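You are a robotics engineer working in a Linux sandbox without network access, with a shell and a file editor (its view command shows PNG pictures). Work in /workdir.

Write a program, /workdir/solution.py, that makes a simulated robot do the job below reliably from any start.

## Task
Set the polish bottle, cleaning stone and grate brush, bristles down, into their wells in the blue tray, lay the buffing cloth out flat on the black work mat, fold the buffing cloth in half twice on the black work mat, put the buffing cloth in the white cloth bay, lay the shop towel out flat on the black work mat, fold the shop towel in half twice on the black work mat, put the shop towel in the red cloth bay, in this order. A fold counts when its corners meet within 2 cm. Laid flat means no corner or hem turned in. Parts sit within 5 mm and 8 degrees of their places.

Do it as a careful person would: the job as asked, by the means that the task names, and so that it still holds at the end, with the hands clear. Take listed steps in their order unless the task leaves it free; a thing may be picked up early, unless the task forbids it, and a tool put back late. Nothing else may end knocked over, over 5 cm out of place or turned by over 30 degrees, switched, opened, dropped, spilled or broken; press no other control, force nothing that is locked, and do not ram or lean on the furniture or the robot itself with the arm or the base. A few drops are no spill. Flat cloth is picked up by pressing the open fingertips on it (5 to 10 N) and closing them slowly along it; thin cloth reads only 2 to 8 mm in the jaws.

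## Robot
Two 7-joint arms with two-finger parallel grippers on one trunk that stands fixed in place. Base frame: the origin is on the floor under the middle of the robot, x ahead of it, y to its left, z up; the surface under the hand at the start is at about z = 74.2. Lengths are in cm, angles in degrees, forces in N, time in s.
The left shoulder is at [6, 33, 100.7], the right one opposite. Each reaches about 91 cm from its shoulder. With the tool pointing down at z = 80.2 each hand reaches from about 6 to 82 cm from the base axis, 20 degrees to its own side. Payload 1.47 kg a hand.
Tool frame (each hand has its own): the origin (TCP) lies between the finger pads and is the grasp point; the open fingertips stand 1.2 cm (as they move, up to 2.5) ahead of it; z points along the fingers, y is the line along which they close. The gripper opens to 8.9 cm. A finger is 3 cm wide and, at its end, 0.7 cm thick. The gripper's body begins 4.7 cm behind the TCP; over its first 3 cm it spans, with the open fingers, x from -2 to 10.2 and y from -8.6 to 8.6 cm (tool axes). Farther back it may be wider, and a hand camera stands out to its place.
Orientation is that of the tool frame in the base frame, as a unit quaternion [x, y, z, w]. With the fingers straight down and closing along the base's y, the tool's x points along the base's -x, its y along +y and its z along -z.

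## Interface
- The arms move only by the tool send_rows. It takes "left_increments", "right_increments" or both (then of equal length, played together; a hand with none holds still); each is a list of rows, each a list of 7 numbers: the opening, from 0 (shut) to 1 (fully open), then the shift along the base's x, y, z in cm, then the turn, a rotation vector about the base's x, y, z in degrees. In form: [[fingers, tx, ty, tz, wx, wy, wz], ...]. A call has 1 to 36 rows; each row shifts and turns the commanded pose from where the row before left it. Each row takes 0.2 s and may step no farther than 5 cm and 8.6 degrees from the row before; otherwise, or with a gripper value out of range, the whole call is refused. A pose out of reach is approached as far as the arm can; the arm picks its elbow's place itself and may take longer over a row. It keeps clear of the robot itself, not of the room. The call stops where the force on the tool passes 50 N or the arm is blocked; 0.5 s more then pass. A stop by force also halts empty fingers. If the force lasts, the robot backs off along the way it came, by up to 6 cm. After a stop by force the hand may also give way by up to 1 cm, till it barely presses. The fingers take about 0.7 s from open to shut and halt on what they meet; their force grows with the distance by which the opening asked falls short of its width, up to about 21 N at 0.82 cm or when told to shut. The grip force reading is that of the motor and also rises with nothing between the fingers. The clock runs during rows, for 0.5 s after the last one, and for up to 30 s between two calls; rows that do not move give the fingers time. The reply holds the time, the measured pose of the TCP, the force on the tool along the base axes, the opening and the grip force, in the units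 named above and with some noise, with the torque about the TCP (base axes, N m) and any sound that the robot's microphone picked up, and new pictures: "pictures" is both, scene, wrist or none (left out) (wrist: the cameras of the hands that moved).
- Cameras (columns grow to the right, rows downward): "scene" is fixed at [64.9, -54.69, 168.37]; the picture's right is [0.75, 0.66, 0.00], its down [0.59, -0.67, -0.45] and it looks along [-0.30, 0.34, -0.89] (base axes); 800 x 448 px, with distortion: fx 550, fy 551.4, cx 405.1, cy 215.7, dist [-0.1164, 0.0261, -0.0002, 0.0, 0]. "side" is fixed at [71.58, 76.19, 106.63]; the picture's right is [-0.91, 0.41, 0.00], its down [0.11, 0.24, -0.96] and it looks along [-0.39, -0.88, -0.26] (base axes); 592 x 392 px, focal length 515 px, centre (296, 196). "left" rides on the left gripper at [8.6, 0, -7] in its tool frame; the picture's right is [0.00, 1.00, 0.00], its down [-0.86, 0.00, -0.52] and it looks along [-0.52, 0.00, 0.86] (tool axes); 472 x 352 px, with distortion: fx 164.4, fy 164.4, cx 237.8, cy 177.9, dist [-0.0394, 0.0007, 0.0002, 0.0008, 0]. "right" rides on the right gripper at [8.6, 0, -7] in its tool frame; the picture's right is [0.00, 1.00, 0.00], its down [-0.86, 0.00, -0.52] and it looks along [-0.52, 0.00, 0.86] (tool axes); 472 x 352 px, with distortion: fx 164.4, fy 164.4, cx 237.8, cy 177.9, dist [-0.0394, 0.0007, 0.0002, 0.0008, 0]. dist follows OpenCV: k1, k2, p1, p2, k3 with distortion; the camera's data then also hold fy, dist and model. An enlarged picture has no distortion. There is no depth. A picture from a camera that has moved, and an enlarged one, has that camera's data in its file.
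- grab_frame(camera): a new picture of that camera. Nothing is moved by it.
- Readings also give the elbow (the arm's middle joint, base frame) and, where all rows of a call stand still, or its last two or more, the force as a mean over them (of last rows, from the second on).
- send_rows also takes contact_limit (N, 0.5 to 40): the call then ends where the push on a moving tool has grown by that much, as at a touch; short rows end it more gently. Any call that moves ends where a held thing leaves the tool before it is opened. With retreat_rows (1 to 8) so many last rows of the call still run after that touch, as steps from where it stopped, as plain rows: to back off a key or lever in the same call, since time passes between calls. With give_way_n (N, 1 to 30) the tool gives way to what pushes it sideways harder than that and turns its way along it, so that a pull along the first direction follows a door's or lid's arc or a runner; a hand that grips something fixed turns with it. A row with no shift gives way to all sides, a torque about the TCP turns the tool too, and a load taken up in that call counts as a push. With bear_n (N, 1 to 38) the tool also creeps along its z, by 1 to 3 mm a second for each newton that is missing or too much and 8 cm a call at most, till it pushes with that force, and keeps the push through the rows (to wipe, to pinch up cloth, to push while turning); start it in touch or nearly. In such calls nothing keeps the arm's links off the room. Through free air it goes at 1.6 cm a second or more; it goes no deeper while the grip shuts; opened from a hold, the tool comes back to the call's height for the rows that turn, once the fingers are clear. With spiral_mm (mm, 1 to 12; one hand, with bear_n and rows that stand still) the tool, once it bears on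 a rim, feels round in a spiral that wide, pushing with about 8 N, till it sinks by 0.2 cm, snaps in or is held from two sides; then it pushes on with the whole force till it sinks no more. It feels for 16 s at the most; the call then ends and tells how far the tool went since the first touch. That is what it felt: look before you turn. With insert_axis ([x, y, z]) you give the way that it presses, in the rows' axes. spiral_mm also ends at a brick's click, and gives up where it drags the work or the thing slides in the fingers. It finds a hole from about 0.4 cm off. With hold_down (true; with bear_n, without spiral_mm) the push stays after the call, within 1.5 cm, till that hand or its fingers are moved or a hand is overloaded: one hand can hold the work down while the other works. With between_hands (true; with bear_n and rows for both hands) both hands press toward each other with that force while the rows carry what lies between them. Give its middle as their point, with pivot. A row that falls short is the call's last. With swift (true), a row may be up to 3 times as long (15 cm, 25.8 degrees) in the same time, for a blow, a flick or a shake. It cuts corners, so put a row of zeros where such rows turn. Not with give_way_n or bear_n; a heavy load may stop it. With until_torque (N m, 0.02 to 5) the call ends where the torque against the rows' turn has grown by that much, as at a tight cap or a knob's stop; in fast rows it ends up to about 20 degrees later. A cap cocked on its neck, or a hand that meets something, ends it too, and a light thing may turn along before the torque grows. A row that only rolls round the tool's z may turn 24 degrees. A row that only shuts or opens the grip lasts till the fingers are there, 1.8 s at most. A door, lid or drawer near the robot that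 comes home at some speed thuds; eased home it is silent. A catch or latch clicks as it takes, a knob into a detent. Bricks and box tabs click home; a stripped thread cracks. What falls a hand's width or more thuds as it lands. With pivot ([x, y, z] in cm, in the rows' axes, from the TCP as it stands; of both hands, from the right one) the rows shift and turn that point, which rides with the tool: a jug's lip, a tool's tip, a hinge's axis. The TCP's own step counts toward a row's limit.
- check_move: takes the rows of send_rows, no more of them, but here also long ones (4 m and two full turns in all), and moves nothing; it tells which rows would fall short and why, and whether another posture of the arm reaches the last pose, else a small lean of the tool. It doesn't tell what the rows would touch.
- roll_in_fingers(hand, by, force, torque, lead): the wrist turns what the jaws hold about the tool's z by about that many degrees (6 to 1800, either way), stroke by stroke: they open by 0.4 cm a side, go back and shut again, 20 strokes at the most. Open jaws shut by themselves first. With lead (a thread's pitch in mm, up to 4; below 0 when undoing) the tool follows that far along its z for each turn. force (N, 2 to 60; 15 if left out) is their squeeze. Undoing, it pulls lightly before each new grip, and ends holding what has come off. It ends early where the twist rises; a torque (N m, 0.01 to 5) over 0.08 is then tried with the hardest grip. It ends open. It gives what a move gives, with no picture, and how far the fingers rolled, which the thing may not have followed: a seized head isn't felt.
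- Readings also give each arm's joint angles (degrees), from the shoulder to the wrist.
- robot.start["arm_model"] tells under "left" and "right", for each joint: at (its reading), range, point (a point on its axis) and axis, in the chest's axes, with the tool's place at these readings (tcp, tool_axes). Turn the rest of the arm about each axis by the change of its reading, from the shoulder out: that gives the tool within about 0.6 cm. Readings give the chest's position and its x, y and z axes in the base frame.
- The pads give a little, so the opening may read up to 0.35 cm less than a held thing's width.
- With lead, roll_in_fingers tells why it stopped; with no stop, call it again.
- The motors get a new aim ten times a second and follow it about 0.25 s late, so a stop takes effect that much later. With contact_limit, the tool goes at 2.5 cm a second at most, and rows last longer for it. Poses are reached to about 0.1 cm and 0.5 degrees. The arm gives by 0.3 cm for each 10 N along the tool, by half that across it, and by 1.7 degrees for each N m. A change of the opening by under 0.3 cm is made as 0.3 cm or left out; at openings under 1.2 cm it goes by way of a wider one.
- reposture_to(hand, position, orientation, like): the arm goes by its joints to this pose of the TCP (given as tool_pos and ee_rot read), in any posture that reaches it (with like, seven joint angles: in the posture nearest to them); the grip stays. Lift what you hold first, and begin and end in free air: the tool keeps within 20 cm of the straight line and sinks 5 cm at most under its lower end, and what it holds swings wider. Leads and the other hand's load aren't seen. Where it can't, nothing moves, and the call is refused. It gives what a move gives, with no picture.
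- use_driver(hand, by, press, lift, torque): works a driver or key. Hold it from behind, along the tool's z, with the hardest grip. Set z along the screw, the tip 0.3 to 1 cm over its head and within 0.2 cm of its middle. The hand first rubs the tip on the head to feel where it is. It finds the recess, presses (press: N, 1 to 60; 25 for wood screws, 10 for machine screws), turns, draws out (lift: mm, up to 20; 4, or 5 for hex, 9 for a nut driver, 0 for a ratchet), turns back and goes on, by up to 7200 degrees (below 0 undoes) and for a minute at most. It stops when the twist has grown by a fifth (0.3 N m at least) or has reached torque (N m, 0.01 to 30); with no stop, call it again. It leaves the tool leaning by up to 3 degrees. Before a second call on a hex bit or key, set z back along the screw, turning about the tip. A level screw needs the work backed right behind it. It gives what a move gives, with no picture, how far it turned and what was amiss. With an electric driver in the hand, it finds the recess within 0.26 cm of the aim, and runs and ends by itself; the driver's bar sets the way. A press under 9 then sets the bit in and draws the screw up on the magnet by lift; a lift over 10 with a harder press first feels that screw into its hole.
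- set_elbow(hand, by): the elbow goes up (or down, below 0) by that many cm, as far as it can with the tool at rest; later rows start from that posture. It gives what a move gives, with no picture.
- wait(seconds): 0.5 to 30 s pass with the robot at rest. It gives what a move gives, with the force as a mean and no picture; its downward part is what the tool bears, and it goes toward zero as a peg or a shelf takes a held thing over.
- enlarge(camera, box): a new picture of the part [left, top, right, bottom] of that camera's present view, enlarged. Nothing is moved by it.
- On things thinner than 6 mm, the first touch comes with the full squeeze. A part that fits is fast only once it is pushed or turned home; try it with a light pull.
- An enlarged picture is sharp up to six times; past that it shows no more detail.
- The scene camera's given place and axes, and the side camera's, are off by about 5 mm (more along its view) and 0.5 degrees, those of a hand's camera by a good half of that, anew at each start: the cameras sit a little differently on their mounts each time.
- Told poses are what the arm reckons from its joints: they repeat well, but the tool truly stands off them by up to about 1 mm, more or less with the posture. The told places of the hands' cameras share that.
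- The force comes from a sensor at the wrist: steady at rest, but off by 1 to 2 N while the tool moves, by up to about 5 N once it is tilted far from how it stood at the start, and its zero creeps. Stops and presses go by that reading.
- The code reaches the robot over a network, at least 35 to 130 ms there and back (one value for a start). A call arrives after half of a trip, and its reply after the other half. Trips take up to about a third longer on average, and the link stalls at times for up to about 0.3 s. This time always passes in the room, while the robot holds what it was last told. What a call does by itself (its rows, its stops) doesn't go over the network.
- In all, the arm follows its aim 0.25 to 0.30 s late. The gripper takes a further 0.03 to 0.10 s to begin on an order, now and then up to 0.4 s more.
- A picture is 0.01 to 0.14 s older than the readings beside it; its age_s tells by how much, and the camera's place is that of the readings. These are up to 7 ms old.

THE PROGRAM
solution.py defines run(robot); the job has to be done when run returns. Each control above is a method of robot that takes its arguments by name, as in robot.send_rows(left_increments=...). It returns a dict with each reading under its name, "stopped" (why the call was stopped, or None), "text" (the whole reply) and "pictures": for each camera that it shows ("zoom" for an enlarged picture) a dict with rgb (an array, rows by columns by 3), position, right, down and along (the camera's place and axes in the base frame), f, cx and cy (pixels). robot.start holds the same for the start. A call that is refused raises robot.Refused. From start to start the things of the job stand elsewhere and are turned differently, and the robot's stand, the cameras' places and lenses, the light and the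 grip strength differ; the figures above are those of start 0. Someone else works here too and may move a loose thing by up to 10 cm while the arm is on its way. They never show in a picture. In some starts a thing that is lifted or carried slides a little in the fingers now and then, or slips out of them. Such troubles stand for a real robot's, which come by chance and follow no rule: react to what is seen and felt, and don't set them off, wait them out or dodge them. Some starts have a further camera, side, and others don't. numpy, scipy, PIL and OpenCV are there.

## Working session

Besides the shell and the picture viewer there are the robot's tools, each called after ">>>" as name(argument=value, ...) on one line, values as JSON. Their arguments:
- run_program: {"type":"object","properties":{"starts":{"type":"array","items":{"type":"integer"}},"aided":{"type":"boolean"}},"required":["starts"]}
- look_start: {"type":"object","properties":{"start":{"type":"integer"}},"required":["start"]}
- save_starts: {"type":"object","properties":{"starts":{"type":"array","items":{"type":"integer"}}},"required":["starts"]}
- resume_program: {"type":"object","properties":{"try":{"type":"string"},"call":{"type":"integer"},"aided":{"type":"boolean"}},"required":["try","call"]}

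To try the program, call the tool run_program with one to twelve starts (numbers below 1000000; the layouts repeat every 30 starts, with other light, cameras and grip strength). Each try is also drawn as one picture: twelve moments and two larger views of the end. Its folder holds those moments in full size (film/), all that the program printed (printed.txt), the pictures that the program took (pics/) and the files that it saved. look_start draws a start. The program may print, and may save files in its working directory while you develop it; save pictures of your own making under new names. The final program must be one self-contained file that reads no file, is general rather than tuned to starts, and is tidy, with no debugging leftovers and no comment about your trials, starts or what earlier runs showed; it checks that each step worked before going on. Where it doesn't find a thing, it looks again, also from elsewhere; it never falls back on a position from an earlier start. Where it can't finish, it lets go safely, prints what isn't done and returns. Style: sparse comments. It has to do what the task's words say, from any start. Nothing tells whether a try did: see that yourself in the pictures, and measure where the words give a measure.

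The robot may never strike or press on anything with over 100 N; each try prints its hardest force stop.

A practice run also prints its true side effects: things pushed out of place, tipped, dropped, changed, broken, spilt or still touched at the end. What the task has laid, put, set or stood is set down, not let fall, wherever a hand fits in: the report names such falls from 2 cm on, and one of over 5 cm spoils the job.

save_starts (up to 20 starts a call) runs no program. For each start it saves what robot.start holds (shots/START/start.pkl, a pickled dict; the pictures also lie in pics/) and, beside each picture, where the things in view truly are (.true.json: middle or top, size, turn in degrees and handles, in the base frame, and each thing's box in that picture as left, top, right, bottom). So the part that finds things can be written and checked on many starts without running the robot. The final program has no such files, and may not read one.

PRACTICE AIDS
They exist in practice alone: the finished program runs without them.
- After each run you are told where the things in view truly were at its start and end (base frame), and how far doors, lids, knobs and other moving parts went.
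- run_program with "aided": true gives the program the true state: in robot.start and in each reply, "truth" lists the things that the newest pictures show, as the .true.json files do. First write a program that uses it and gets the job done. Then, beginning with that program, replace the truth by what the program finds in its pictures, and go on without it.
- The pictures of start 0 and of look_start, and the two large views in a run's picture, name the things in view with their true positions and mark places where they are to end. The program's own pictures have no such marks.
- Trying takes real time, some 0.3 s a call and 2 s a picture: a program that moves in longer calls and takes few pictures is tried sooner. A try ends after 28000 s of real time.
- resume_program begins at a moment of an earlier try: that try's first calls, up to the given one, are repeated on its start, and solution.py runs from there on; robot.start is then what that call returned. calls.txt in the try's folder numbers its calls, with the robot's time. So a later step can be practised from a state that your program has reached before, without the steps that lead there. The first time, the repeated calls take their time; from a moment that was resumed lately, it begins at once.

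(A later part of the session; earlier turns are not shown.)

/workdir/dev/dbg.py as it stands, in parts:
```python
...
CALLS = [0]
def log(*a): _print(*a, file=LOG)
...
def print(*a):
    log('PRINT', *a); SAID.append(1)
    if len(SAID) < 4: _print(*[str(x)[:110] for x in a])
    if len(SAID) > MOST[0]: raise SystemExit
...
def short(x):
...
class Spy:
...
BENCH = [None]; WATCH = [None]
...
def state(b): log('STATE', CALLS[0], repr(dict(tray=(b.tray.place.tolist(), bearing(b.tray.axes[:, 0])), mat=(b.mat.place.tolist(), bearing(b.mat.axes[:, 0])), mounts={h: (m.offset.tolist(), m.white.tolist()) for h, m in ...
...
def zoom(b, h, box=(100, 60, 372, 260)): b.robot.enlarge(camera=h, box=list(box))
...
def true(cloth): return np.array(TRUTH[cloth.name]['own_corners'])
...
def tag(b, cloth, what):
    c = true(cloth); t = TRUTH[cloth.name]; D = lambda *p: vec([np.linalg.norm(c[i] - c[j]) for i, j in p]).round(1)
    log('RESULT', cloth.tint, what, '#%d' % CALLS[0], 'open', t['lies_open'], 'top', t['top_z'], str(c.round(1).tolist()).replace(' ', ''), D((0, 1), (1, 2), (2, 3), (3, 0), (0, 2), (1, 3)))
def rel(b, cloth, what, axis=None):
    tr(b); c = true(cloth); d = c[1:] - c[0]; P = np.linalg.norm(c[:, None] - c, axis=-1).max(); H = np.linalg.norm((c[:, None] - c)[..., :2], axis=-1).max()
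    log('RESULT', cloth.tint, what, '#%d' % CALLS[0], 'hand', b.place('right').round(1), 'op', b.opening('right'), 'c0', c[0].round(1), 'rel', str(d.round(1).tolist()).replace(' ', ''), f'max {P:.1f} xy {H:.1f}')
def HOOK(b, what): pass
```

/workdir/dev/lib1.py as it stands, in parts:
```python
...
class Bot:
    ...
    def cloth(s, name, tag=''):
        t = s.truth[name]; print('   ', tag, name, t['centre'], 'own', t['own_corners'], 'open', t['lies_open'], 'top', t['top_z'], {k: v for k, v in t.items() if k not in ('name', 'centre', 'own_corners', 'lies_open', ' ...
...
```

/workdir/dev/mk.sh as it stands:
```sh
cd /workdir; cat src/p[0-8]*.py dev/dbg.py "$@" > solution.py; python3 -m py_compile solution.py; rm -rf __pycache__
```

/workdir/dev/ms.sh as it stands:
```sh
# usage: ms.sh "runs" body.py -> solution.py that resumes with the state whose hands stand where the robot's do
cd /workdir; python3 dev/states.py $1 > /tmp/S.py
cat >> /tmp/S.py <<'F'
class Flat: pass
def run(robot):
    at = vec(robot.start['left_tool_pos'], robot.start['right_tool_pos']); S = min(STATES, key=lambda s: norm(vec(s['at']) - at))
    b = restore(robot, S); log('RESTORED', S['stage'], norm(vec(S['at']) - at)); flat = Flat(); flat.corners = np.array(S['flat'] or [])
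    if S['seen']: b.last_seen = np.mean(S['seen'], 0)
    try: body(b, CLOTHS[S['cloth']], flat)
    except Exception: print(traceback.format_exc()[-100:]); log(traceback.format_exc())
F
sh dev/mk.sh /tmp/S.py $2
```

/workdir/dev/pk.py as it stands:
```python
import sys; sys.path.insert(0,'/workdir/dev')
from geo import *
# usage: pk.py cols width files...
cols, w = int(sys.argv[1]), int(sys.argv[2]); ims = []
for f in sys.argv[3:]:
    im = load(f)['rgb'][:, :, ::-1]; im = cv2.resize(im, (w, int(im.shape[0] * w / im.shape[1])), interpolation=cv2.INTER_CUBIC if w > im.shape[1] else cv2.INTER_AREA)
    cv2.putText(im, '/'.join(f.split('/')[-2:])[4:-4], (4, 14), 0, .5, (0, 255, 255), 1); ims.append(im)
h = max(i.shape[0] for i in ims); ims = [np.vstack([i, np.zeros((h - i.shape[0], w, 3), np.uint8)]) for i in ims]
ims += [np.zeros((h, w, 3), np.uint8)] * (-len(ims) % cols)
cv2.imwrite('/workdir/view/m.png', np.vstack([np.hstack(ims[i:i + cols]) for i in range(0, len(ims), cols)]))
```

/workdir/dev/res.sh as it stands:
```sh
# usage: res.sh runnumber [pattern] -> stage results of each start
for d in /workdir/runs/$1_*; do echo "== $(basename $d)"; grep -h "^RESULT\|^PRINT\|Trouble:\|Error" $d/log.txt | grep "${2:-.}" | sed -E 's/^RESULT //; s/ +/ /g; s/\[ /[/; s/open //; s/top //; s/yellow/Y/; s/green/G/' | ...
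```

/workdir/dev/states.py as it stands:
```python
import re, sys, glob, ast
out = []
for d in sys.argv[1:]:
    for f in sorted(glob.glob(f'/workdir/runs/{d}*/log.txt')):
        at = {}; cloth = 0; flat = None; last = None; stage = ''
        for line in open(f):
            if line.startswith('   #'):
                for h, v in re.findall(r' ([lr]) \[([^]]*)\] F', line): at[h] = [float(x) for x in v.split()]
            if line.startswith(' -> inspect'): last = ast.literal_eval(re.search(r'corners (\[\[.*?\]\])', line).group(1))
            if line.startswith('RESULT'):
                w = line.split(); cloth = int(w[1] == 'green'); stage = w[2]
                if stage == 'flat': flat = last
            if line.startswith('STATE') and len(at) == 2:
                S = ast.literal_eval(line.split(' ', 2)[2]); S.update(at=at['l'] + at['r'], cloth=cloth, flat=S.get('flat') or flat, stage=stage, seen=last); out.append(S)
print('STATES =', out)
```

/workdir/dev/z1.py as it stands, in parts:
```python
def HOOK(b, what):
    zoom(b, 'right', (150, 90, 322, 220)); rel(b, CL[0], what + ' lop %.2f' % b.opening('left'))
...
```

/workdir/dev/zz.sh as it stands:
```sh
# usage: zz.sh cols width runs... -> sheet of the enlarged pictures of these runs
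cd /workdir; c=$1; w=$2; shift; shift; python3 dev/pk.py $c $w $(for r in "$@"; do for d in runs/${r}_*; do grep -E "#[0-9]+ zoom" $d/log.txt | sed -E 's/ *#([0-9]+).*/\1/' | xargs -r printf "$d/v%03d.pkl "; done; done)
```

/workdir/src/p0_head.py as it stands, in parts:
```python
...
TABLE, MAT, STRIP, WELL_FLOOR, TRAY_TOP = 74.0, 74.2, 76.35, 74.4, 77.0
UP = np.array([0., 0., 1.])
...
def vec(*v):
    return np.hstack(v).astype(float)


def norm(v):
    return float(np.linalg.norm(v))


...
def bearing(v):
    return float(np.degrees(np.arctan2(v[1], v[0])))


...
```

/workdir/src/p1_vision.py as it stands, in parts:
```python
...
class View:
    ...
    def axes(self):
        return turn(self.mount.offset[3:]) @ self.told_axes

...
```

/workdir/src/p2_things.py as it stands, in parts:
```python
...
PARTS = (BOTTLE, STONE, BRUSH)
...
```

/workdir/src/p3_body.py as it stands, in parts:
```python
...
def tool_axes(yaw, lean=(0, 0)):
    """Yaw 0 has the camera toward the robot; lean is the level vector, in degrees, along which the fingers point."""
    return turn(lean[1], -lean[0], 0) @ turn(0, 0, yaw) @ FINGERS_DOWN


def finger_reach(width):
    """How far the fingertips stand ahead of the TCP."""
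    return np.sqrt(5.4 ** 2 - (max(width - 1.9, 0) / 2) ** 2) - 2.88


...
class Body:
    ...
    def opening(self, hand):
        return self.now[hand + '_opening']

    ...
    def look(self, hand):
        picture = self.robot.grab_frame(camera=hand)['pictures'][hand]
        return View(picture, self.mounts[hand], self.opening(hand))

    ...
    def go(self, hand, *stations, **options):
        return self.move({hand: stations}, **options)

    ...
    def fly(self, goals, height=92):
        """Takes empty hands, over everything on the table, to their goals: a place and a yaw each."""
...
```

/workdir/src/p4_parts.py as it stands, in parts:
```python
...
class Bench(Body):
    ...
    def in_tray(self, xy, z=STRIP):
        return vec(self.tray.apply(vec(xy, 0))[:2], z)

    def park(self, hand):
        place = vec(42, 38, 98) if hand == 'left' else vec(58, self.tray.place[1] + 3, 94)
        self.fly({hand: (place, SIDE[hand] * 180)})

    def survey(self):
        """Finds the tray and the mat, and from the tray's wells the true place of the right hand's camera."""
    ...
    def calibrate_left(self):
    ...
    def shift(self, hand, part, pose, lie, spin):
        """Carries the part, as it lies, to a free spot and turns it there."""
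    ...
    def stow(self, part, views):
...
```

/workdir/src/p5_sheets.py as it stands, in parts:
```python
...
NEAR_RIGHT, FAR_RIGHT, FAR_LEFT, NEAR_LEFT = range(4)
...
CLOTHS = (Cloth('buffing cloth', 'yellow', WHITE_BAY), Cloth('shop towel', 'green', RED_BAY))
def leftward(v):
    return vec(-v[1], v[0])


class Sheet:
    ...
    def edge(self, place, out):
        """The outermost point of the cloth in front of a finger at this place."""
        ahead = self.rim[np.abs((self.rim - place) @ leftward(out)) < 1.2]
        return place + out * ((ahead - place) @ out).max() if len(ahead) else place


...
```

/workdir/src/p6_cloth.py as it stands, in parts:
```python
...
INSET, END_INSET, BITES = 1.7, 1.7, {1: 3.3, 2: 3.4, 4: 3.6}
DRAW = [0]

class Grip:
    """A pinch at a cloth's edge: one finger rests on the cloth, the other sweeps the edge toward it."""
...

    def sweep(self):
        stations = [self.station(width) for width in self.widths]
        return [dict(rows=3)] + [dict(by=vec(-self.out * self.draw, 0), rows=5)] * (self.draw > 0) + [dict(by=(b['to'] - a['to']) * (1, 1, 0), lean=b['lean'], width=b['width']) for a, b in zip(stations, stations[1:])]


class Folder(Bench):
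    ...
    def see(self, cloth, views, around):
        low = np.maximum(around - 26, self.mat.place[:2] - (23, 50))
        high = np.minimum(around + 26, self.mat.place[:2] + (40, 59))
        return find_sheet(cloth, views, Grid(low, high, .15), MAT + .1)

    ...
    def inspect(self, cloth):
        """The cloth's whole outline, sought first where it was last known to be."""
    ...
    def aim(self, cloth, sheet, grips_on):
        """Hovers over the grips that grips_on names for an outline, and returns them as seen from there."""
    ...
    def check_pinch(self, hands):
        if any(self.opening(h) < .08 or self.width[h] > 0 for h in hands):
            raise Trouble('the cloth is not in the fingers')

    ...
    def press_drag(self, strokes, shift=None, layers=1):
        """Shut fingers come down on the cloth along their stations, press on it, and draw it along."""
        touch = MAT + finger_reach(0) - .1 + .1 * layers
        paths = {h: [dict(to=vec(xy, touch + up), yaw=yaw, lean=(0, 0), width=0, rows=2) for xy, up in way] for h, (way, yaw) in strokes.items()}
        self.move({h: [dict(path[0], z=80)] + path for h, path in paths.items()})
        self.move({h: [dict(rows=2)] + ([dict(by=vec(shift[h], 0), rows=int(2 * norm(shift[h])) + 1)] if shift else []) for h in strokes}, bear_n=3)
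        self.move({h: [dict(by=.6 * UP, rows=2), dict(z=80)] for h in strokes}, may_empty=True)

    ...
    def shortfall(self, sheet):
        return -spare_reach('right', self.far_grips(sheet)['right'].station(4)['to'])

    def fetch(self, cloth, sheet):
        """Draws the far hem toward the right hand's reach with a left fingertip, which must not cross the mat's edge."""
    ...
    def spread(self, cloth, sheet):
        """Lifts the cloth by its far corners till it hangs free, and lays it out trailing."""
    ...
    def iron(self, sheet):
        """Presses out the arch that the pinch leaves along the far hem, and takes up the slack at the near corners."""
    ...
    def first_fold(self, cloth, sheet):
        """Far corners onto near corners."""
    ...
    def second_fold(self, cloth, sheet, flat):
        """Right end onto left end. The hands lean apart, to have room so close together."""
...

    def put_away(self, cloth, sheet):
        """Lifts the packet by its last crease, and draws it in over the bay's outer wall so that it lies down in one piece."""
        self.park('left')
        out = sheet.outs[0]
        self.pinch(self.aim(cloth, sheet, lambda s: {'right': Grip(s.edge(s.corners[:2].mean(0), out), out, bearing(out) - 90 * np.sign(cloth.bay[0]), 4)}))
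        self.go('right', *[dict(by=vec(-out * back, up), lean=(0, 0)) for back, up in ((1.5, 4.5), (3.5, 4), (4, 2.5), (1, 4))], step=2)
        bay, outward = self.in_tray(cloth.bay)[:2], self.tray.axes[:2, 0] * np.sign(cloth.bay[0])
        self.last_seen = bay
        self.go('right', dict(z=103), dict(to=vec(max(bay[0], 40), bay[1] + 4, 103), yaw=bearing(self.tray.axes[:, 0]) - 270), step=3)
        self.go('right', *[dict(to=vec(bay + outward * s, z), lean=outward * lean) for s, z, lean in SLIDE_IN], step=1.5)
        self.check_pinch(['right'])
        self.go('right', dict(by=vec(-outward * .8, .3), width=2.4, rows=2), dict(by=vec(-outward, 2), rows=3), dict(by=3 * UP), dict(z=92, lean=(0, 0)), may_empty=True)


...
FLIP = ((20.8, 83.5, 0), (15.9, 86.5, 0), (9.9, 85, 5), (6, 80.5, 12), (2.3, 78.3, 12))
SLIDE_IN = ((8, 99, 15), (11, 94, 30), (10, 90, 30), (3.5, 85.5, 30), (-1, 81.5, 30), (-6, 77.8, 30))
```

View /workdir/view/m.png

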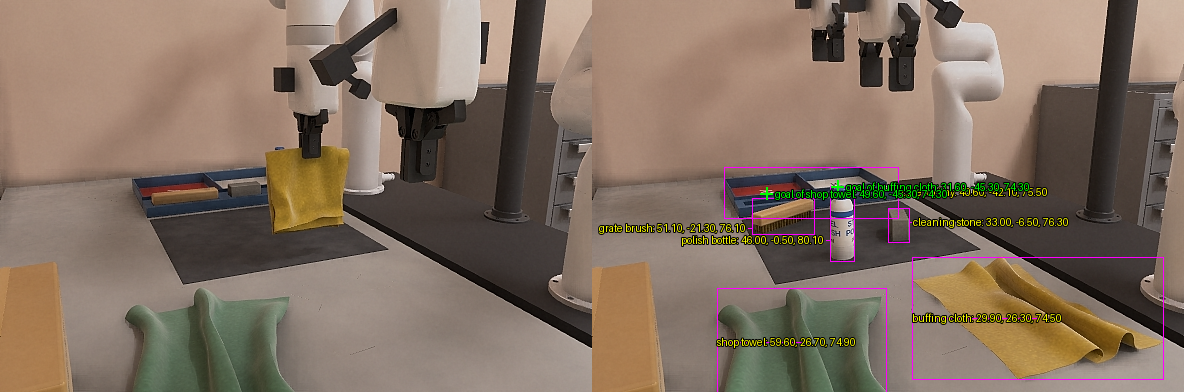

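```bash
cd /workdir; python3 - <<'E'
s=open('src/p6_cloth.py').read()
a=s.index('    def put_away'); b=s.index('TRAIL = ')
new='''    def scoop(self, grip):
        """One finger slides under the edge, the other closes on it from above."""
        self.go('right', grip.under(-1, 4.5, 5), grip.under(-.8, 4.5, .6), dict(grip.under(-.6, 4.5), rows=3), dict(grip.under(1.5, 4.5), rows=6), dict(rows=1),
                *[grip.under(inward, width) for inward, width in np.linspace((1.5, 4.5), (1.8, 1.3), 9)], dict(rows=1))
        self.go('right', dict(grip.under(1.8, .4), width=0))
        self.go('right', dict(rows=2))
        self.check_pinch(['right'])

    def put_away(self, cloth, sheet):
        """Lifts the packet by its last crease, and draws it in over the bay's outer wall so that it lies down in one piece."""
        self.park('left')
        out, side = sheet.outs[0], np.sign(cloth.bay[0])
        place = sheet.corners[NEAR_LEFT] + leftward(out) * 6.5 + out * 13
        self.scoop(self.aim(cloth, sheet, lambda s: {'right': Grip(s.edge(place, out), out, bearing(out) - 90 * side, 4)})['right'])
        HOOK(self, 'scooped')
        self.go('right', *[dict(by=vec(-out * back, up), lean=-out * lean) for back, up, lean in LIFT_OFF], step=2)
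        bay, outward = self.in_tray(cloth.bay)[:2], self.tray.axes[:2, 0] * side
        self.last_seen = bay
        self.go('right', dict(z=104), dict(to=vec(max(bay[0], 40), bay[1] + 4, 104), yaw=bearing(self.tray.axes[:, 0]) - 270), step=3)
        self.go('right', *[dict(to=vec(bay + outward * s, z), lean=outward * lean) for s, z, lean in SLIDE_IN], step=1.5)
        self.check_pinch(['right'])
        self.go('right', dict(by=vec(-outward * .4, .3), width=2.4, rows=2), dict(by=vec(-outward, 2), rows=3), dict(by=3 * UP), dict(z=92, lean=(0, 0)), may_empty=True)

    def see_in_bay(self, cloth):
        bay = self.in_tray(cloth.bay)[:2]
        self.fly({'right': (vec(bay + (0, 7), 93), -270)}, 93)
        return self.see(cloth, [self.look('right')], bay)

    def square_up(self, cloth, sheet, shift):
        """Draws the top layer, which the jaws have set back, onto the corner of the bottom one."""
        outward, hem = self.tray.axes[:2, :2].T * np.sign(cloth.bay[0])
        corner = sheet.corners[(sheet.corners @ (outward + hem)).argmax()]
        spot = corner - outward * (shift[0] + SPOT[0]) - hem * (shift[1] + SPOT[1])
        yaw = bearing(self.tray.axes[:, 0]) - 270
        self.fly({'right': (vec(spot, 90), yaw)}, 90)
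        self.press_drag({'right': ([(spot, 1.2), (spot, .3)], yaw)}, {'right': outward * shift[0] + hem * shift[1]}, 4)


SPOT = [2, 2.3]
'''
s=s[:a]+new+s[b:]
s=s.replace('''    def sweep(self):''','''    def under(self, inward, width, above=0):
        """The hand leans far, and the outer fingertip is so far inward of the edge."""
        _, across, along = tool_axes(self.yaw, -self.out * 35).T
        pad = vec(self.edge - self.out * inward, MAT + .45 + above)
        place = pad - along * finger_reach(width) - across * np.sign(across[:2] @ self.out) * width / 2
        return dict(to=place, yaw=self.yaw, lean=-self.out * 35, width=width)

    def sweep(self):''')
s=s.replace("SLIDE_IN = ((8, 99, 15), (11, 94, 30), (10, 90, 30), (3.5, 85.5, 30), (-1, 81.5, 30), (-6, 77.8, 30))","LIFT_OFF = ((1.5, 4.5, 20), (3.5, 4.5, 5), (4, 3, 0), (1, 4.5, 0))\nSLIDE_IN = ((8.5, 100, 15), (11.5, 95, 30), (10.5, 91, 30), (4, 86.5, 30), (-.5, 82.5, 30), (-6.2, 77.8, 30))")
open('src/p6_cloth.py','w').write(s)
E
cat > dev/z2.py <<'E'
def bayrel(b, cloth, what):
    s = b.see_in_bay(cloth); zoom(b, 'right', (130, 40, 342, 200)); rel(b, cloth, what); log('RESULT outline', short(s)); return s
def body(b, cloth, flat):
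    sheet = b.inspect(cloth); rel(b, cloth, 'fold2')
    b.put_away(cloth, sheet); s = bayrel(b, cloth, 'bay'); state(b)
    b.square_up(cloth, s, (2.2, 1.3)); s = bayrel(b, cloth, 'sq1')
    b.square_up(cloth, s, (.7, .5)); s = bayrel(b, cloth, 'sq2')
E
sh dev/ms.sh 080 dev/z2.py
```

```text
(no output)
```

>>> resume_program(try="080_start0", call=161, aided=true)

```text
start 0: the program ran to its end; ended at 345 s after 37 calls; force stops 0; side effects: none; picture: runs/091_start0/film.png
truly, at the start (base frame, cm): polish bottle middle [46.0, -0.5, 80.1], turned 168.0 degrees; cleaning stone middle [33.0, -6.5, 76.3], turned -17.0 degrees; grate brush middle [51.1, -21.3, 76.1], turned -60.0 degrees; buffing cloth middle [29.9, 26.3, 74.5], its own corners [[19.6, 39.8, 74.1], [20.8, 13.5, 74.1], [39.4, 12.4, 74.1], [40.0, 38.9, 74.1]], 64% lying open; black work mat top [40.6, -11.1, 74.2], turned -90.0 degrees; white cloth bay top [31.6, -45.3, 74.3], turned -90.0 degrees; shop towel middle [59.6, 26.7, 74.9], its own corners [[54.1, 40.9, 74.1], [45.8, 15.9, 74.2], [67.5, 12.9, 74.1], [72.2, 38.2, 74.1]], 61% lying open; red cloth bay top [49.6, -45.3, 74.3], turned -90.0 degrees; care kit tray middle [40.6, -42.1, 75.5], turned -90.0 degrees
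truly, at the end (base frame, cm): polish bottle middle [27.8, -32.5, 80.3], turned 168.0 degrees; cleaning stone middle [36.6, -32.4, 76.5], turned -91.0 degrees; grate brush middle [50.0, -32.6, 76.3], turned -91.0 degrees; buffing cloth middle [30.8, -45.4, 74.9], its own corners [[24.1, -52.3, 74.5], [25.0, -52.0, 75.9], [24.3, -51.6, 75.7], [24.3, -51.7, 74.9]], 26% lying open; black work mat top [40.6, -11.1, 74.2], turned -90.0 degrees; white cloth bay top [31.6, -45.3, 74.3], turned -90.0 degrees; shop towel middle [59.6, 26.7, 74.9], its own corners [[54.1, 40.9, 74.1], [45.8, 15.9, 74.2], [67.5, 12.9, 74.1], [72.2, 38.2, 74.1]], 61% lying open; red cloth bay top [49.6, -45.3, 74.3], turned -90.0 degrees; care kit tray middle [40.6, -42.1, 75.5], turned -90.0 degrees; polish carton middle [80.2, 34.1, 80.5], turned -88.0 degrees; gas valve middle [46.2, 76.1, 77.1], turned -90.0 degrees
```

```bash
cd /workdir; sh dev/res.sh 091; sh dev/zz.sh 3 400 091
```

```text
== 091_start0
Y fold2 #4 hand [40. -13.9 94.1] op 0.0 c0 [30.5 4.8 74.3] rel [[0.3,-0.3,1.4],[-0.1,0.5,1.0],[-0.2,-0.3,0.1]] max 1.5 xy 0.9
Y bay #20 hand [31.5 -38.4 93. ] op 2.4 c0 [ 24.1 -52.3 74.5] rel [[2.5,1.4,1.3],[1.0,1.3,1.2],[0.6,0.9,0.6]] max 3.1 xy 2.9
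outline [area 199 corners [[23.9, -52.1], [38.6, -52.7], [38.9, -37.5], [24.9, -37.3]] sides [14.72 15.15 14. 14.93] gaps [0.25 0.73 0.99 0.84]]
Y sq1 #29 hand [31.5 -38.4 93. ] op 0.0 c0 [ 24.1 -52.3 74.5] rel [[1.0,0.4,1.3],[0.3,0.8,1.2],[0.2,0.6,0.4]] max 1.7 xy 1.1
outline [area 187 corners [[24.1, -52.2], [38.0, -53.0], [37.2, -37.8], [23.9, -38.2]] sides [13.92 15.15 13.38 13.92] gaps [0. 0.44 0.35 0.45]]
Y sq2 #37 hand [31.5 -38.2 93.1] op 0.0 c0 [ 24.1 -52.3 74.5] rel [[0.9,0.3,1.4],[0.2,0.7,1.2],[0.2,0.6,0.4]] max 1.7 xy 0.9
outline [area 188 corners [[23.9, -52.2], [38.0, -53.0], [37.1, -37.9], [23.6, -38.3]] sides [14.1 15.15 13.48 13.89] gaps [0.14 0.46 0.43 0.41]]
```

View /workdir/view/m.png

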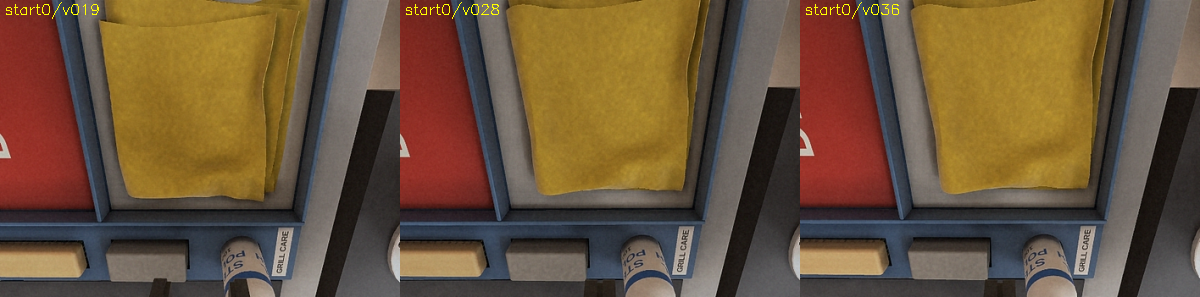

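```bash
cd /workdir; sed -i 's/^DRAW = \[0\]/DRAW = [.8]/' src/p6_cloth.py; cat > dev/r4.py <<'E'
def HOOK(b, what): log('RESULT   hook', what, 'op', b.opening('right'), b.opening('left'))
def out(s): log('RESULT   seen', f'area {s.area:.0f} sides {s.sides.round(1)} gaps {s.gaps.round(1)}')
def rel2(b, cloth, what):
    c = true(cloth); d = c[1:] - c[0]; P = np.linalg.norm(c[:, None] - c, axis=-1).max(); H = np.linalg.norm((c[:, None] - c)[..., :2], axis=-1).max()
    log('RESULT', cloth.tint, what, '#%d' % CALLS[0], 'c0', c[0].round(1), 'rel', str(d.round(1).tolist()).replace(' ', ''), f'max {P:.1f} xy {H:.1f}')
def do_cloth(b, cloth):
    b.last_seen = b.mat.place[:2] + ((-10, 35) if cloth is CLOTHS[0] else (16, 37))
    sheet = b.inspect(cloth)
    for _ in range(4):
        if b.shortfall(sheet) < -.7: break
        b.fetch(cloth, sheet); sheet = b.inspect(cloth)
    b.spread(cloth, sheet); sheet = b.inspect(cloth); tag(b, cloth, 'spread'); out(sheet)
    b.iron(sheet); flat = b.inspect(cloth); tag(b, cloth, 'flat'); out(flat); state(b)
    b.first_fold(cloth, flat); sheet = b.inspect(cloth); tag(b, cloth, 'fold1'); out(sheet); state(b)
    b.second_fold(cloth, sheet, flat); sheet = b.inspect(cloth); rel2(b, cloth, 'fold2'); out(sheet); state(b)
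    b.put_away(cloth, sheet); sheet = b.see_in_bay(cloth); rel2(b, cloth, 'bay'); out(sheet); state(b)
    b.square_up(cloth, sheet, (2.9, 1.6)); sheet = b.see_in_bay(cloth); rel2(b, cloth, 'square'); out(sheet); state(b)
def run(robot):
    b = Folder(Spy(robot)); BENCH[0] = b
    try:
        views = b.survey()
        for part in PARTS: b.stow(part, views)
        b.park('right'); b.calibrate_left(); state(b)
        for cloth in CLOTHS: do_cloth(b, cloth)
    except Exception: print(traceback.format_exc()[-100:]); log(traceback.format_exc())
E
sh dev/mk.sh dev/r4.py; grep -l "left the tool\|not in the fingers" runs/0[0-4]*/log.txt | sed -E 's/.*start([0-9]+).*/\1/' | sort -n | uniq -c | tr '\n' ' '
```

```text
      1 1       1 5 
```

>>> run_program(starts=[1,2,4,5,7,11,12,15], aided=true)

```text
start 1: the program ran to its end; ended at 396 s after 216 calls; force stops 0; side effects: dry cloth is still touched; picture: runs/092_start1/film.png
truly, at the start (base frame, cm): polish bottle middle [43.7, 3.0, 80.1], turned -26.0 degrees; cleaning stone middle [37.0, -5.3, 76.3], turned 163.0 degrees; grate brush middle [52.6, -4.1, 76.1], turned 173.0 degrees; buffing cloth middle [30.0, 30.7, 74.5], its own corners [[19.8, 44.4, 74.1], [20.4, 18.2, 74.1], [39.2, 16.7, 74.1], [40.4, 42.9, 74.1]], 64% lying open; black work mat top [40.6, -1.1, 74.2], turned -90.0 degrees; white cloth bay top [31.6, -35.3, 74.3], turned -90.0 degrees; shop towel middle [53.9, 38.5, 74.8], its own corners [[45.8, 51.4, 74.1], [42.3, 25.4, 74.1], [64.4, 26.4, 74.1], [64.1, 52.2, 74.1]], 61% lying open; red cloth bay top [49.6, -35.3, 74.3], turned -90.0 degrees; care kit tray middle [40.6, -32.1, 75.5], turned -90.0 degrees; polish carton middle [80.2, 44.1, 80.5], turned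 -88.0 degrees
truly, at the end (base frame, cm): polish bottle middle [27.9, -22.6, 80.3], turned -26.0 degrees; cleaning stone middle [36.5, -22.5, 76.5], turned 90.0 degrees; grate brush middle [50.0, -22.5, 76.3], turned 90.0 degrees; buffing cloth middle [29.7, -35.8, 74.9], its own corners [[23.5, -43.0, 74.5], [24.3, -40.9, 75.7], [23.1, -43.1, 74.5], [22.9, -41.4, 75.9]], 28% lying open; black work mat top [40.6, -1.1, 74.2], turned -90.0 degrees; white cloth bay top [31.6, -35.3, 74.3], turned -90.0 degrees; shop towel middle [45.4, -0.3, 74.3], its own corners [[31.3, 14.0, 74.3], [31.1, -13.9, 74.6], [56.3, -14.0, 74.4], [58.0, 13.6, 74.3]], 99% lying open; red cloth bay top [49.6, -35.3, 74.3], turned -90.0 degrees; care kit tray middle [40.6, -32.1, 75.5], turned -90.0 degrees; polish carton middle [80.2, 44.1, 80.5], turned -88.0 degrees
aise Trouble('the cloth is not in the fingers')
<run_path>.Trouble: the cloth is not in the fingers

start 2: the program ran to its end; ended at 448 s after 241 calls; force stops 0; side effects: dry cloth is still touched; picture: runs/092_start2/film.png
truly, at the start (base frame, cm): polish bottle middle [43.4, 13.4, 80.1], turned 151.0 degrees; cleaning stone middle [55.3, 2.2, 76.3], turned -63.0 degrees; grate brush middle [44.3, -4.5, 76.1], turned -144.0 degrees; buffing cloth middle [35.1, 41.8, 74.6], its own corners [[25.0, 55.5, 74.1], [25.4, 29.5, 74.1], [44.5, 28.0, 74.1], [45.3, 54.0, 74.1]], 62% lying open; black work mat top [45.6, 3.9, 74.2], turned -90.0 degrees; white cloth bay top [36.6, -30.3, 74.3], turned -90.0 degrees; shop towel middle [65.0, 41.6, 74.8], its own corners [[55.4, 53.5, 74.1], [55.0, 27.3, 74.2], [76.9, 30.8, 74.1], [73.5, 56.4, 74.1]], 61% lying open; red cloth bay top [54.6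, -30.3, 74.3], turned -90.0 degrees; care kit tray middle [45.6, -27.1, 75.5], turned -90.0 degrees
truly, at the end (base frame, cm): polish bottle middle [32.8, -17.5, 80.3], turned 151.0 degrees; cleaning stone middle [41.5, -17.5, 76.5], turned -90.0 degrees; grate brush middle [55.1, -17.6, 76.3], turned -90.0 degrees; buffing cloth middle [34.9, -30.7, 74.8], its own corners [[29.2, -38.0, 74.5], [29.8, -37.6, 76.1], [27.8, -37.1, 74.5], [28.7, -37.5, 74.9]], 26% lying open; black work mat top [45.6, 3.9, 74.2], turned -90.0 degrees; white cloth bay top [36.6, -30.3, 74.3], turned -90.0 degrees; shop towel middle [47.6, 4.9, 74.4], its own corners [[33.1, 18.8, 74.3], [33.3, -8.8, 74.6], [58.8, -8.7, 74.4], [58.8, 18.9, 74.3]], 95% lying open; care kit tray middle [45.6, -27.1, 75.5], turned -90.0 degrees; polish carton middle [85.2, 49.1, 80.5], turned -88.0 degrees
cleaning stone: stopped in row 3 (right hand): the held thing left the tool; the commanded pose is now the mea
pped in row 2 (left hand): the held thing left the tool; the commanded pose is now the measured one

start 4: the program ran to its end; ended at 199 s after 107 calls; force stops 0; side effects: buff cloth is still touched; picture: runs/092_start4/film.png
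truly, at the start (base frame, cm): polish bottle middle [56.8, -22.2, 80.1], turned -102.0 degrees; cleaning stone middle [62.2, -15.7, 76.3], turned 70.0 degrees; grate brush middle [44.0, -12.4, 76.1], turned -144.0 degrees; buffing cloth middle [40.4, 25.0, 74.6], its own corners [[29.4, 38.0, 74.1], [31.9, 11.9, 74.1], [50.7, 11.8, 74.1], [49.8, 37.8, 74.1]], 62% lying open; black work mat top [50.6, -11.1, 74.2], turned -90.0 degrees; white cloth bay top [41.6, -45.3, 74.3], turned -90.0 degrees; shop towel middle [66.2, 22.2, 74.8], its own corners [[58.3, 35.3, 74.1], [54.2, 9.5, 74.2], [76.5, 10.0, 74.1], [76.7, 35.6, 74.1]], 61% lying open; red cloth bay top [59.6, -45.3, 74.3], turned -90.0 degrees; care kit tray middle [50.6, -42.1, 75.5], turned -90.0 degrees
truly, at the end (base frame, cm): polish bottle middle [37.8, -32.6, 80.3], turned -102.0 degrees; cleaning stone middle [46.6, -32.6, 76.5], turned 89.0 degrees; grate brush middle [60.1, -32.6, 76.3], turned -90.0 degrees; buffing cloth middle [50.0, -9.7, 74.3], its own corners [[35.8, 4.8, 74.3], [35.6, -23.0, 74.3], [60.7, -23.8, 74.2], [61.0, 3.5, 74.3]], 94% lying open; black work mat top [50.6, -11.1, 74.2], turned -90.0 degrees; white cloth bay top [41.6, -45.3, 74.3], turned -90.0 degrees; shop towel middle [66.2, 22.2, 74.8], its own corners [[58.3, 35.3, 74.1], [54.2, 9.5, 74.2], [76.5, 10.0, 74.1], [76.7, 35.6, 74.1]], 61% lying open; red cloth bay top [59.6, -45.3, 74.3], turned -90.0 degrees; care kit tray middle [50.6, -42.1, 75.5], turned -90.0 degrees; polish carton middle [90.2, 34.1, 80.5], turned -88.0 degrees
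ed in row 12 (right hand): the held thing left the tool; the commanded pose is now the measured one

start 5: the program ran to its end; ended at 380 s after 207 calls; force stops 0; side effects: dry cloth is still touched; picture: runs/092_start5/film.png
truly, at the start (base frame, cm): polish bottle middle [43.4, 4.6, 80.1], turned 37.0 degrees; cleaning stone middle [28.2, -13.1, 76.3], turned -147.0 degrees; grate brush middle [45.6, -7.5, 76.1], turned 125.0 degrees; buffing cloth middle [30.2, 28.8, 74.6], its own corners [[19.6, 42.2, 74.1], [21.3, 15.9, 74.1], [40.1, 15.3, 74.1], [39.9, 41.4, 74.1]], 63% lying open; black work mat top [40.6, -6.1, 74.2], turned -90.0 degrees; white cloth bay top [31.6, -40.3, 74.3], turned -90.0 degrees; shop towel middle [58.7, 27.5, 74.8], its own corners [[49.0, 39.3, 74.1], [48.8, 13.2, 74.1], [70.7, 16.9, 74.1], [67.1, 42.4, 74.1]], 60% lying open; red cloth bay top [49.6, -40.3, 74.3], turned -90.0 degrees; care kit tray middle [40.6, -37.1, 75.5], turned -90.0 degrees
truly, at the end (base frame, cm): polish bottle middle [27.8, -27.5, 80.3], turned 36.0 degrees; cleaning stone middle [36.5, -27.6, 76.5], turned 90.0 degrees; grate brush middle [50.1, -27.6, 76.3], turned 90.0 degrees; buffing cloth middle [30.3, -40.6, 74.9], its own corners [[26.7, -49.3, 75.6], [24.6, -46.9, 75.8], [23.0, -46.4, 74.6], [23.3, -47.4, 74.8]], 28% lying open; black work mat top [40.6, -6.1, 74.2], turned -90.0 degrees; white cloth bay top [31.6, -40.3, 74.3], turned -90.0 degrees; shop towel middle [44.8, -5.5, 74.4], its own corners [[30.2, 8.4, 74.3], [30.7, -19.2, 74.5], [56.1, -19.1, 74.3], [55.6, 8.5, 74.3]], 94% lying open; red cloth bay top [49.6, -40.3, 74.3], turned -90.0 degrees; care kit tray middle [40.6, -37.1, 75.5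], turned -90.0 degrees; polish carton middle [80.2, 39.1, 80.5], turned -88.0 degrees
ped in row 12 (left hand): the held thing left the tool; the commanded pose is now the measured one

start 7: the program ran to its end; ended at 503 s after 271 calls; force stops 0; side effects: none; picture: runs/092_start7/film.png
truly, at the start (base frame, cm): polish bottle middle [64.0, -5.3, 80.1], turned 24.0 degrees; cleaning stone middle [53.5, -17.0, 76.3], turned -14.0 degrees; grate brush middle [48.7, 1.5, 76.1], turned 29.0 degrees; buffing cloth middle [42.0, 22.6, 74.6], its own corners [[31.5, 36.2, 74.1], [33.3, 9.6, 74.1], [51.9, 9.1, 74.1], [51.5, 35.3, 74.1]], 62% lying open; black work mat top [50.6, -11.1, 74.2], turned -90.0 degrees; white cloth bay top [41.6, -45.3, 74.3], turned -90.0 degrees; shop towel middle [67.4, 27.7, 74.8], its own corners [[61.5, 41.7, 74.1], [54.0, 16.5, 74.2], [75.7, 14.1, 74.1], [79.5, 39.6, 74.1]], 61% lying open; red cloth bay top [59.6, -45.3, 74.3], turned -90.0 degrees; care kit tray middle [50.6, -42.1, 75.5], turned -90.0 degrees
truly, at the end (base frame, cm): polish bottle middle [37.7, -32.5, 80.3], turned 24.0 degrees; cleaning stone middle [46.4, -32.4, 76.5], turned -90.0 degrees; grate brush middle [60.0, -32.4, 76.3], turned 90.0 degrees; buffing cloth middle [40.2, -44.9, 74.9], its own corners [[33.8, -52.1, 74.5], [44.1, -41.5, 76.7], [33.8, -53.5, 74.5], [32.8, -49.8, 75.3]], 29% lying open; black work mat top [50.6, -11.1, 74.2], turned -90.0 degrees; white cloth bay top [41.5, -45.3, 74.3], turned -90.0 degrees; shop towel middle [60.4, -45.5, 74.9], its own corners [[67.1, -39.4, 74.5], [56.6, -47.5, 76.0], [67.9, -37.7, 75.4], [67.9, -39.4, 75.1]], 29% lying open; red cloth bay top [59.5, -45.3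, 74.3], turned -90.0 degrees; care kit tray middle [50.5, -42.1, 75.5], turned -90.0 degrees
grate brush: stopped in row 1 (right hand): the held thing left the tool; the commanded pose is now the measur

start 11: the program ran to its end; ended at 527 s after 286 calls; force stops 0; side effects: none; picture: runs/092_start11/film.png
truly, at the start (base frame, cm): polish bottle middle [68.6, 0.9, 80.1], turned -104.0 degrees; cleaning stone middle [51.9, 8.5, 76.3], turned 107.0 degrees; grate brush middle [43.6, 2.1, 76.1], turned -6.0 degrees; buffing cloth middle [47.0, 32.6, 74.6], its own corners [[36.5, 46.2, 74.1], [38.3, 19.6, 74.1], [56.9, 19.1, 74.1], [56.5, 45.3, 74.1]], 62% lying open; black work mat top [55.6, -1.1, 74.2], turned -90.0 degrees; white cloth bay top [46.6, -35.3, 74.3], turned -90.0 degrees; shop towel middle [70.9, 32.0, 74.8], its own corners [[63.9, 45.5, 74.1], [58.3, 20.0, 74.2], [80.6, 19.3, 74.1], [82.1, 44.9, 74.1]], 61% lying open; red cloth bay top [64.6, -35.3, 74.3], turned -90.0 degrees; care kit tray middle [55.6, -32.1, 75.5], turned -90.0 degrees
truly, at the end (base frame, cm): polish bottle middle [42.9, -22.5, 80.3], turned -104.0 degrees; cleaning stone middle [51.6, -22.6, 76.5], turned 90.0 degrees; grate brush middle [65.2, -22.5, 76.4], turned -90.0 degrees; buffing cloth middle [45.0, -35.7, 74.9], its own corners [[41.2, -43.9, 74.5], [39.0, -38.8, 75.6], [37.9, -42.3, 74.6], [37.9, -43.3, 75.3]], 30% lying open; black work mat top [55.6, -1.1, 74.2], turned -90.0 degrees; white cloth bay top [46.6, -35.3, 74.3], turned -90.0 degrees; shop towel middle [66.2, -34.6, 74.9], its own corners [[72.6, -28.5, 74.5], [71.9, -28.5, 75.4], [73.3, -28.9, 74.8], [73.3, -28.1, 74.9]], 28% lying open; red cloth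 bay top [64.6, -35.3, 74.3], turned -90.0 degrees; care kit tray middle [55.6, -32.1, 75.5], turned -90.0 degrees

start 12: the program ran to its end; ended at 499 s after 264 calls; force stops 0; side effects: none; picture: runs/092_start12/film.png
truly, at the start (base frame, cm): polish bottle middle [45.2, -6.3, 80.1], turned -30.0 degrees; cleaning stone middle [57.0, -1.9, 76.3], turned -51.0 degrees; grate brush middle [59.2, 6.2, 76.1], turned 80.0 degrees; buffing cloth middle [39.5, 36.3, 74.6], its own corners [[28.9, 49.6, 74.1], [30.6, 23.6, 74.1], [49.4, 22.7, 74.1], [49.2, 48.9, 74.1]], 62% lying open; black work mat top [50.6, -1.1, 74.2], turned -90.0 degrees; white cloth bay top [41.6, -35.3, 74.3], turned -90.0 degrees; shop towel middle [65.6, 35.2, 74.8], its own corners [[55.1, 46.2, 74.1], [56.8, 20.1, 74.2], [78.2, 25.4, 74.1], [72.8, 50.6, 74.1]], 60% lying open; red cloth bay top [59.6, -35.3, 74.3], turned -90.0 degrees; care kit tray middle [50.6, -32.1, 75.5], turned -90.0 degrees
truly, at the end (base frame, cm): polish bottle middle [38.0, -22.5, 80.3], turned -31.0 degrees; cleaning stone middle [46.6, -22.5, 76.5], turned -90.0 degrees; grate brush middle [60.2, -22.5, 76.4], turned 90.0 degrees; buffing cloth middle [40.6, -35.1, 74.9], its own corners [[34.1, -41.3, 74.5], [35.5, -43.0, 76.1], [33.7, -42.3, 74.5], [34.1, -40.5, 74.6]], 28% lying open; black work mat top [50.6, -1.1, 74.2], turned -90.0 degrees; white cloth bay top [41.6, -35.3, 74.3], turned -90.0 degrees; shop towel middle [61.2, -35.1, 74.9], its own corners [[67.2, -29.1, 74.5], [67.2, -29.0, 75.1], [68.3, -27.7, 74.7], [68.3, -29.2, 74.7]], 28% lying open; red cloth bay top [59.6, -35.3, 74.3], turned -90.0 degrees; care kit tray middle [50.6, -32.1, 75.5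], turned -90.0 degrees

start 15: the program ran to its end; ended at 481 s after 260 calls; force stops 0; side effects: none; picture: runs/092_start15/film.png
truly, at the start (base frame, cm): polish bottle middle [43.8, -10.1, 80.1], turned 174.0 degrees; cleaning stone middle [41.4, -3.0, 76.3], turned -124.0 degrees; grate brush middle [55.3, -4.0, 76.1], turned -67.0 degrees; buffing cloth middle [35.2, 33.0, 74.6], its own corners [[24.3, 46.2, 74.1], [26.6, 19.9, 74.1], [45.3, 19.6, 74.1], [44.7, 45.7, 74.1]], 63% lying open; black work mat top [45.6, -1.1, 74.2], turned -90.0 degrees; white cloth bay top [36.6, -35.3, 74.3], turned -90.0 degrees; shop towel middle [64.2, 35.2, 74.9], its own corners [[59.2, 49.6, 74.1], [49.9, 25.0, 74.2], [71.7, 21.1, 74.1], [77.2, 46.3, 74.1]], 61% lying open; red cloth bay top [54.6, -35.3, 74.3], turned -90.0 degrees; care kit tray middle [45.6, -32.1, 75.5], turned -90.0 degrees
truly, at the end (base frame, cm): polish bottle middle [33.0, -22.5, 80.3], turned 174.0 degrees; cleaning stone middle [41.7, -22.6, 76.5], turned -90.0 degrees; grate brush middle [55.1, -22.6, 76.3], turned -90.0 degrees; buffing cloth middle [35.0, -35.7, 74.9], its own corners [[28.5, -42.0, 74.5], [35.7, -32.0, 75.1], [27.9, -42.0, 77.0], [27.9, -40.9, 76.4]], 28% lying open; black work mat top [45.6, -1.1, 74.2], turned -90.0 degrees; white cloth bay top [36.6, -35.3, 74.3], turned -90.0 degrees; shop towel middle [56.2, -35.7, 74.9], its own corners [[62.1, -29.7, 74.5], [62.2, -29.3, 75.5], [63.3, -28.2, 74.9], [62.9, -29.1, 75.0]], 28% lying open; red cloth bay top [54.6, -35.3, 74.3], turned -90.0 degrees; care kit tray middle [45.6, -32.1, 75.5], turned -90.0 degrees
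```

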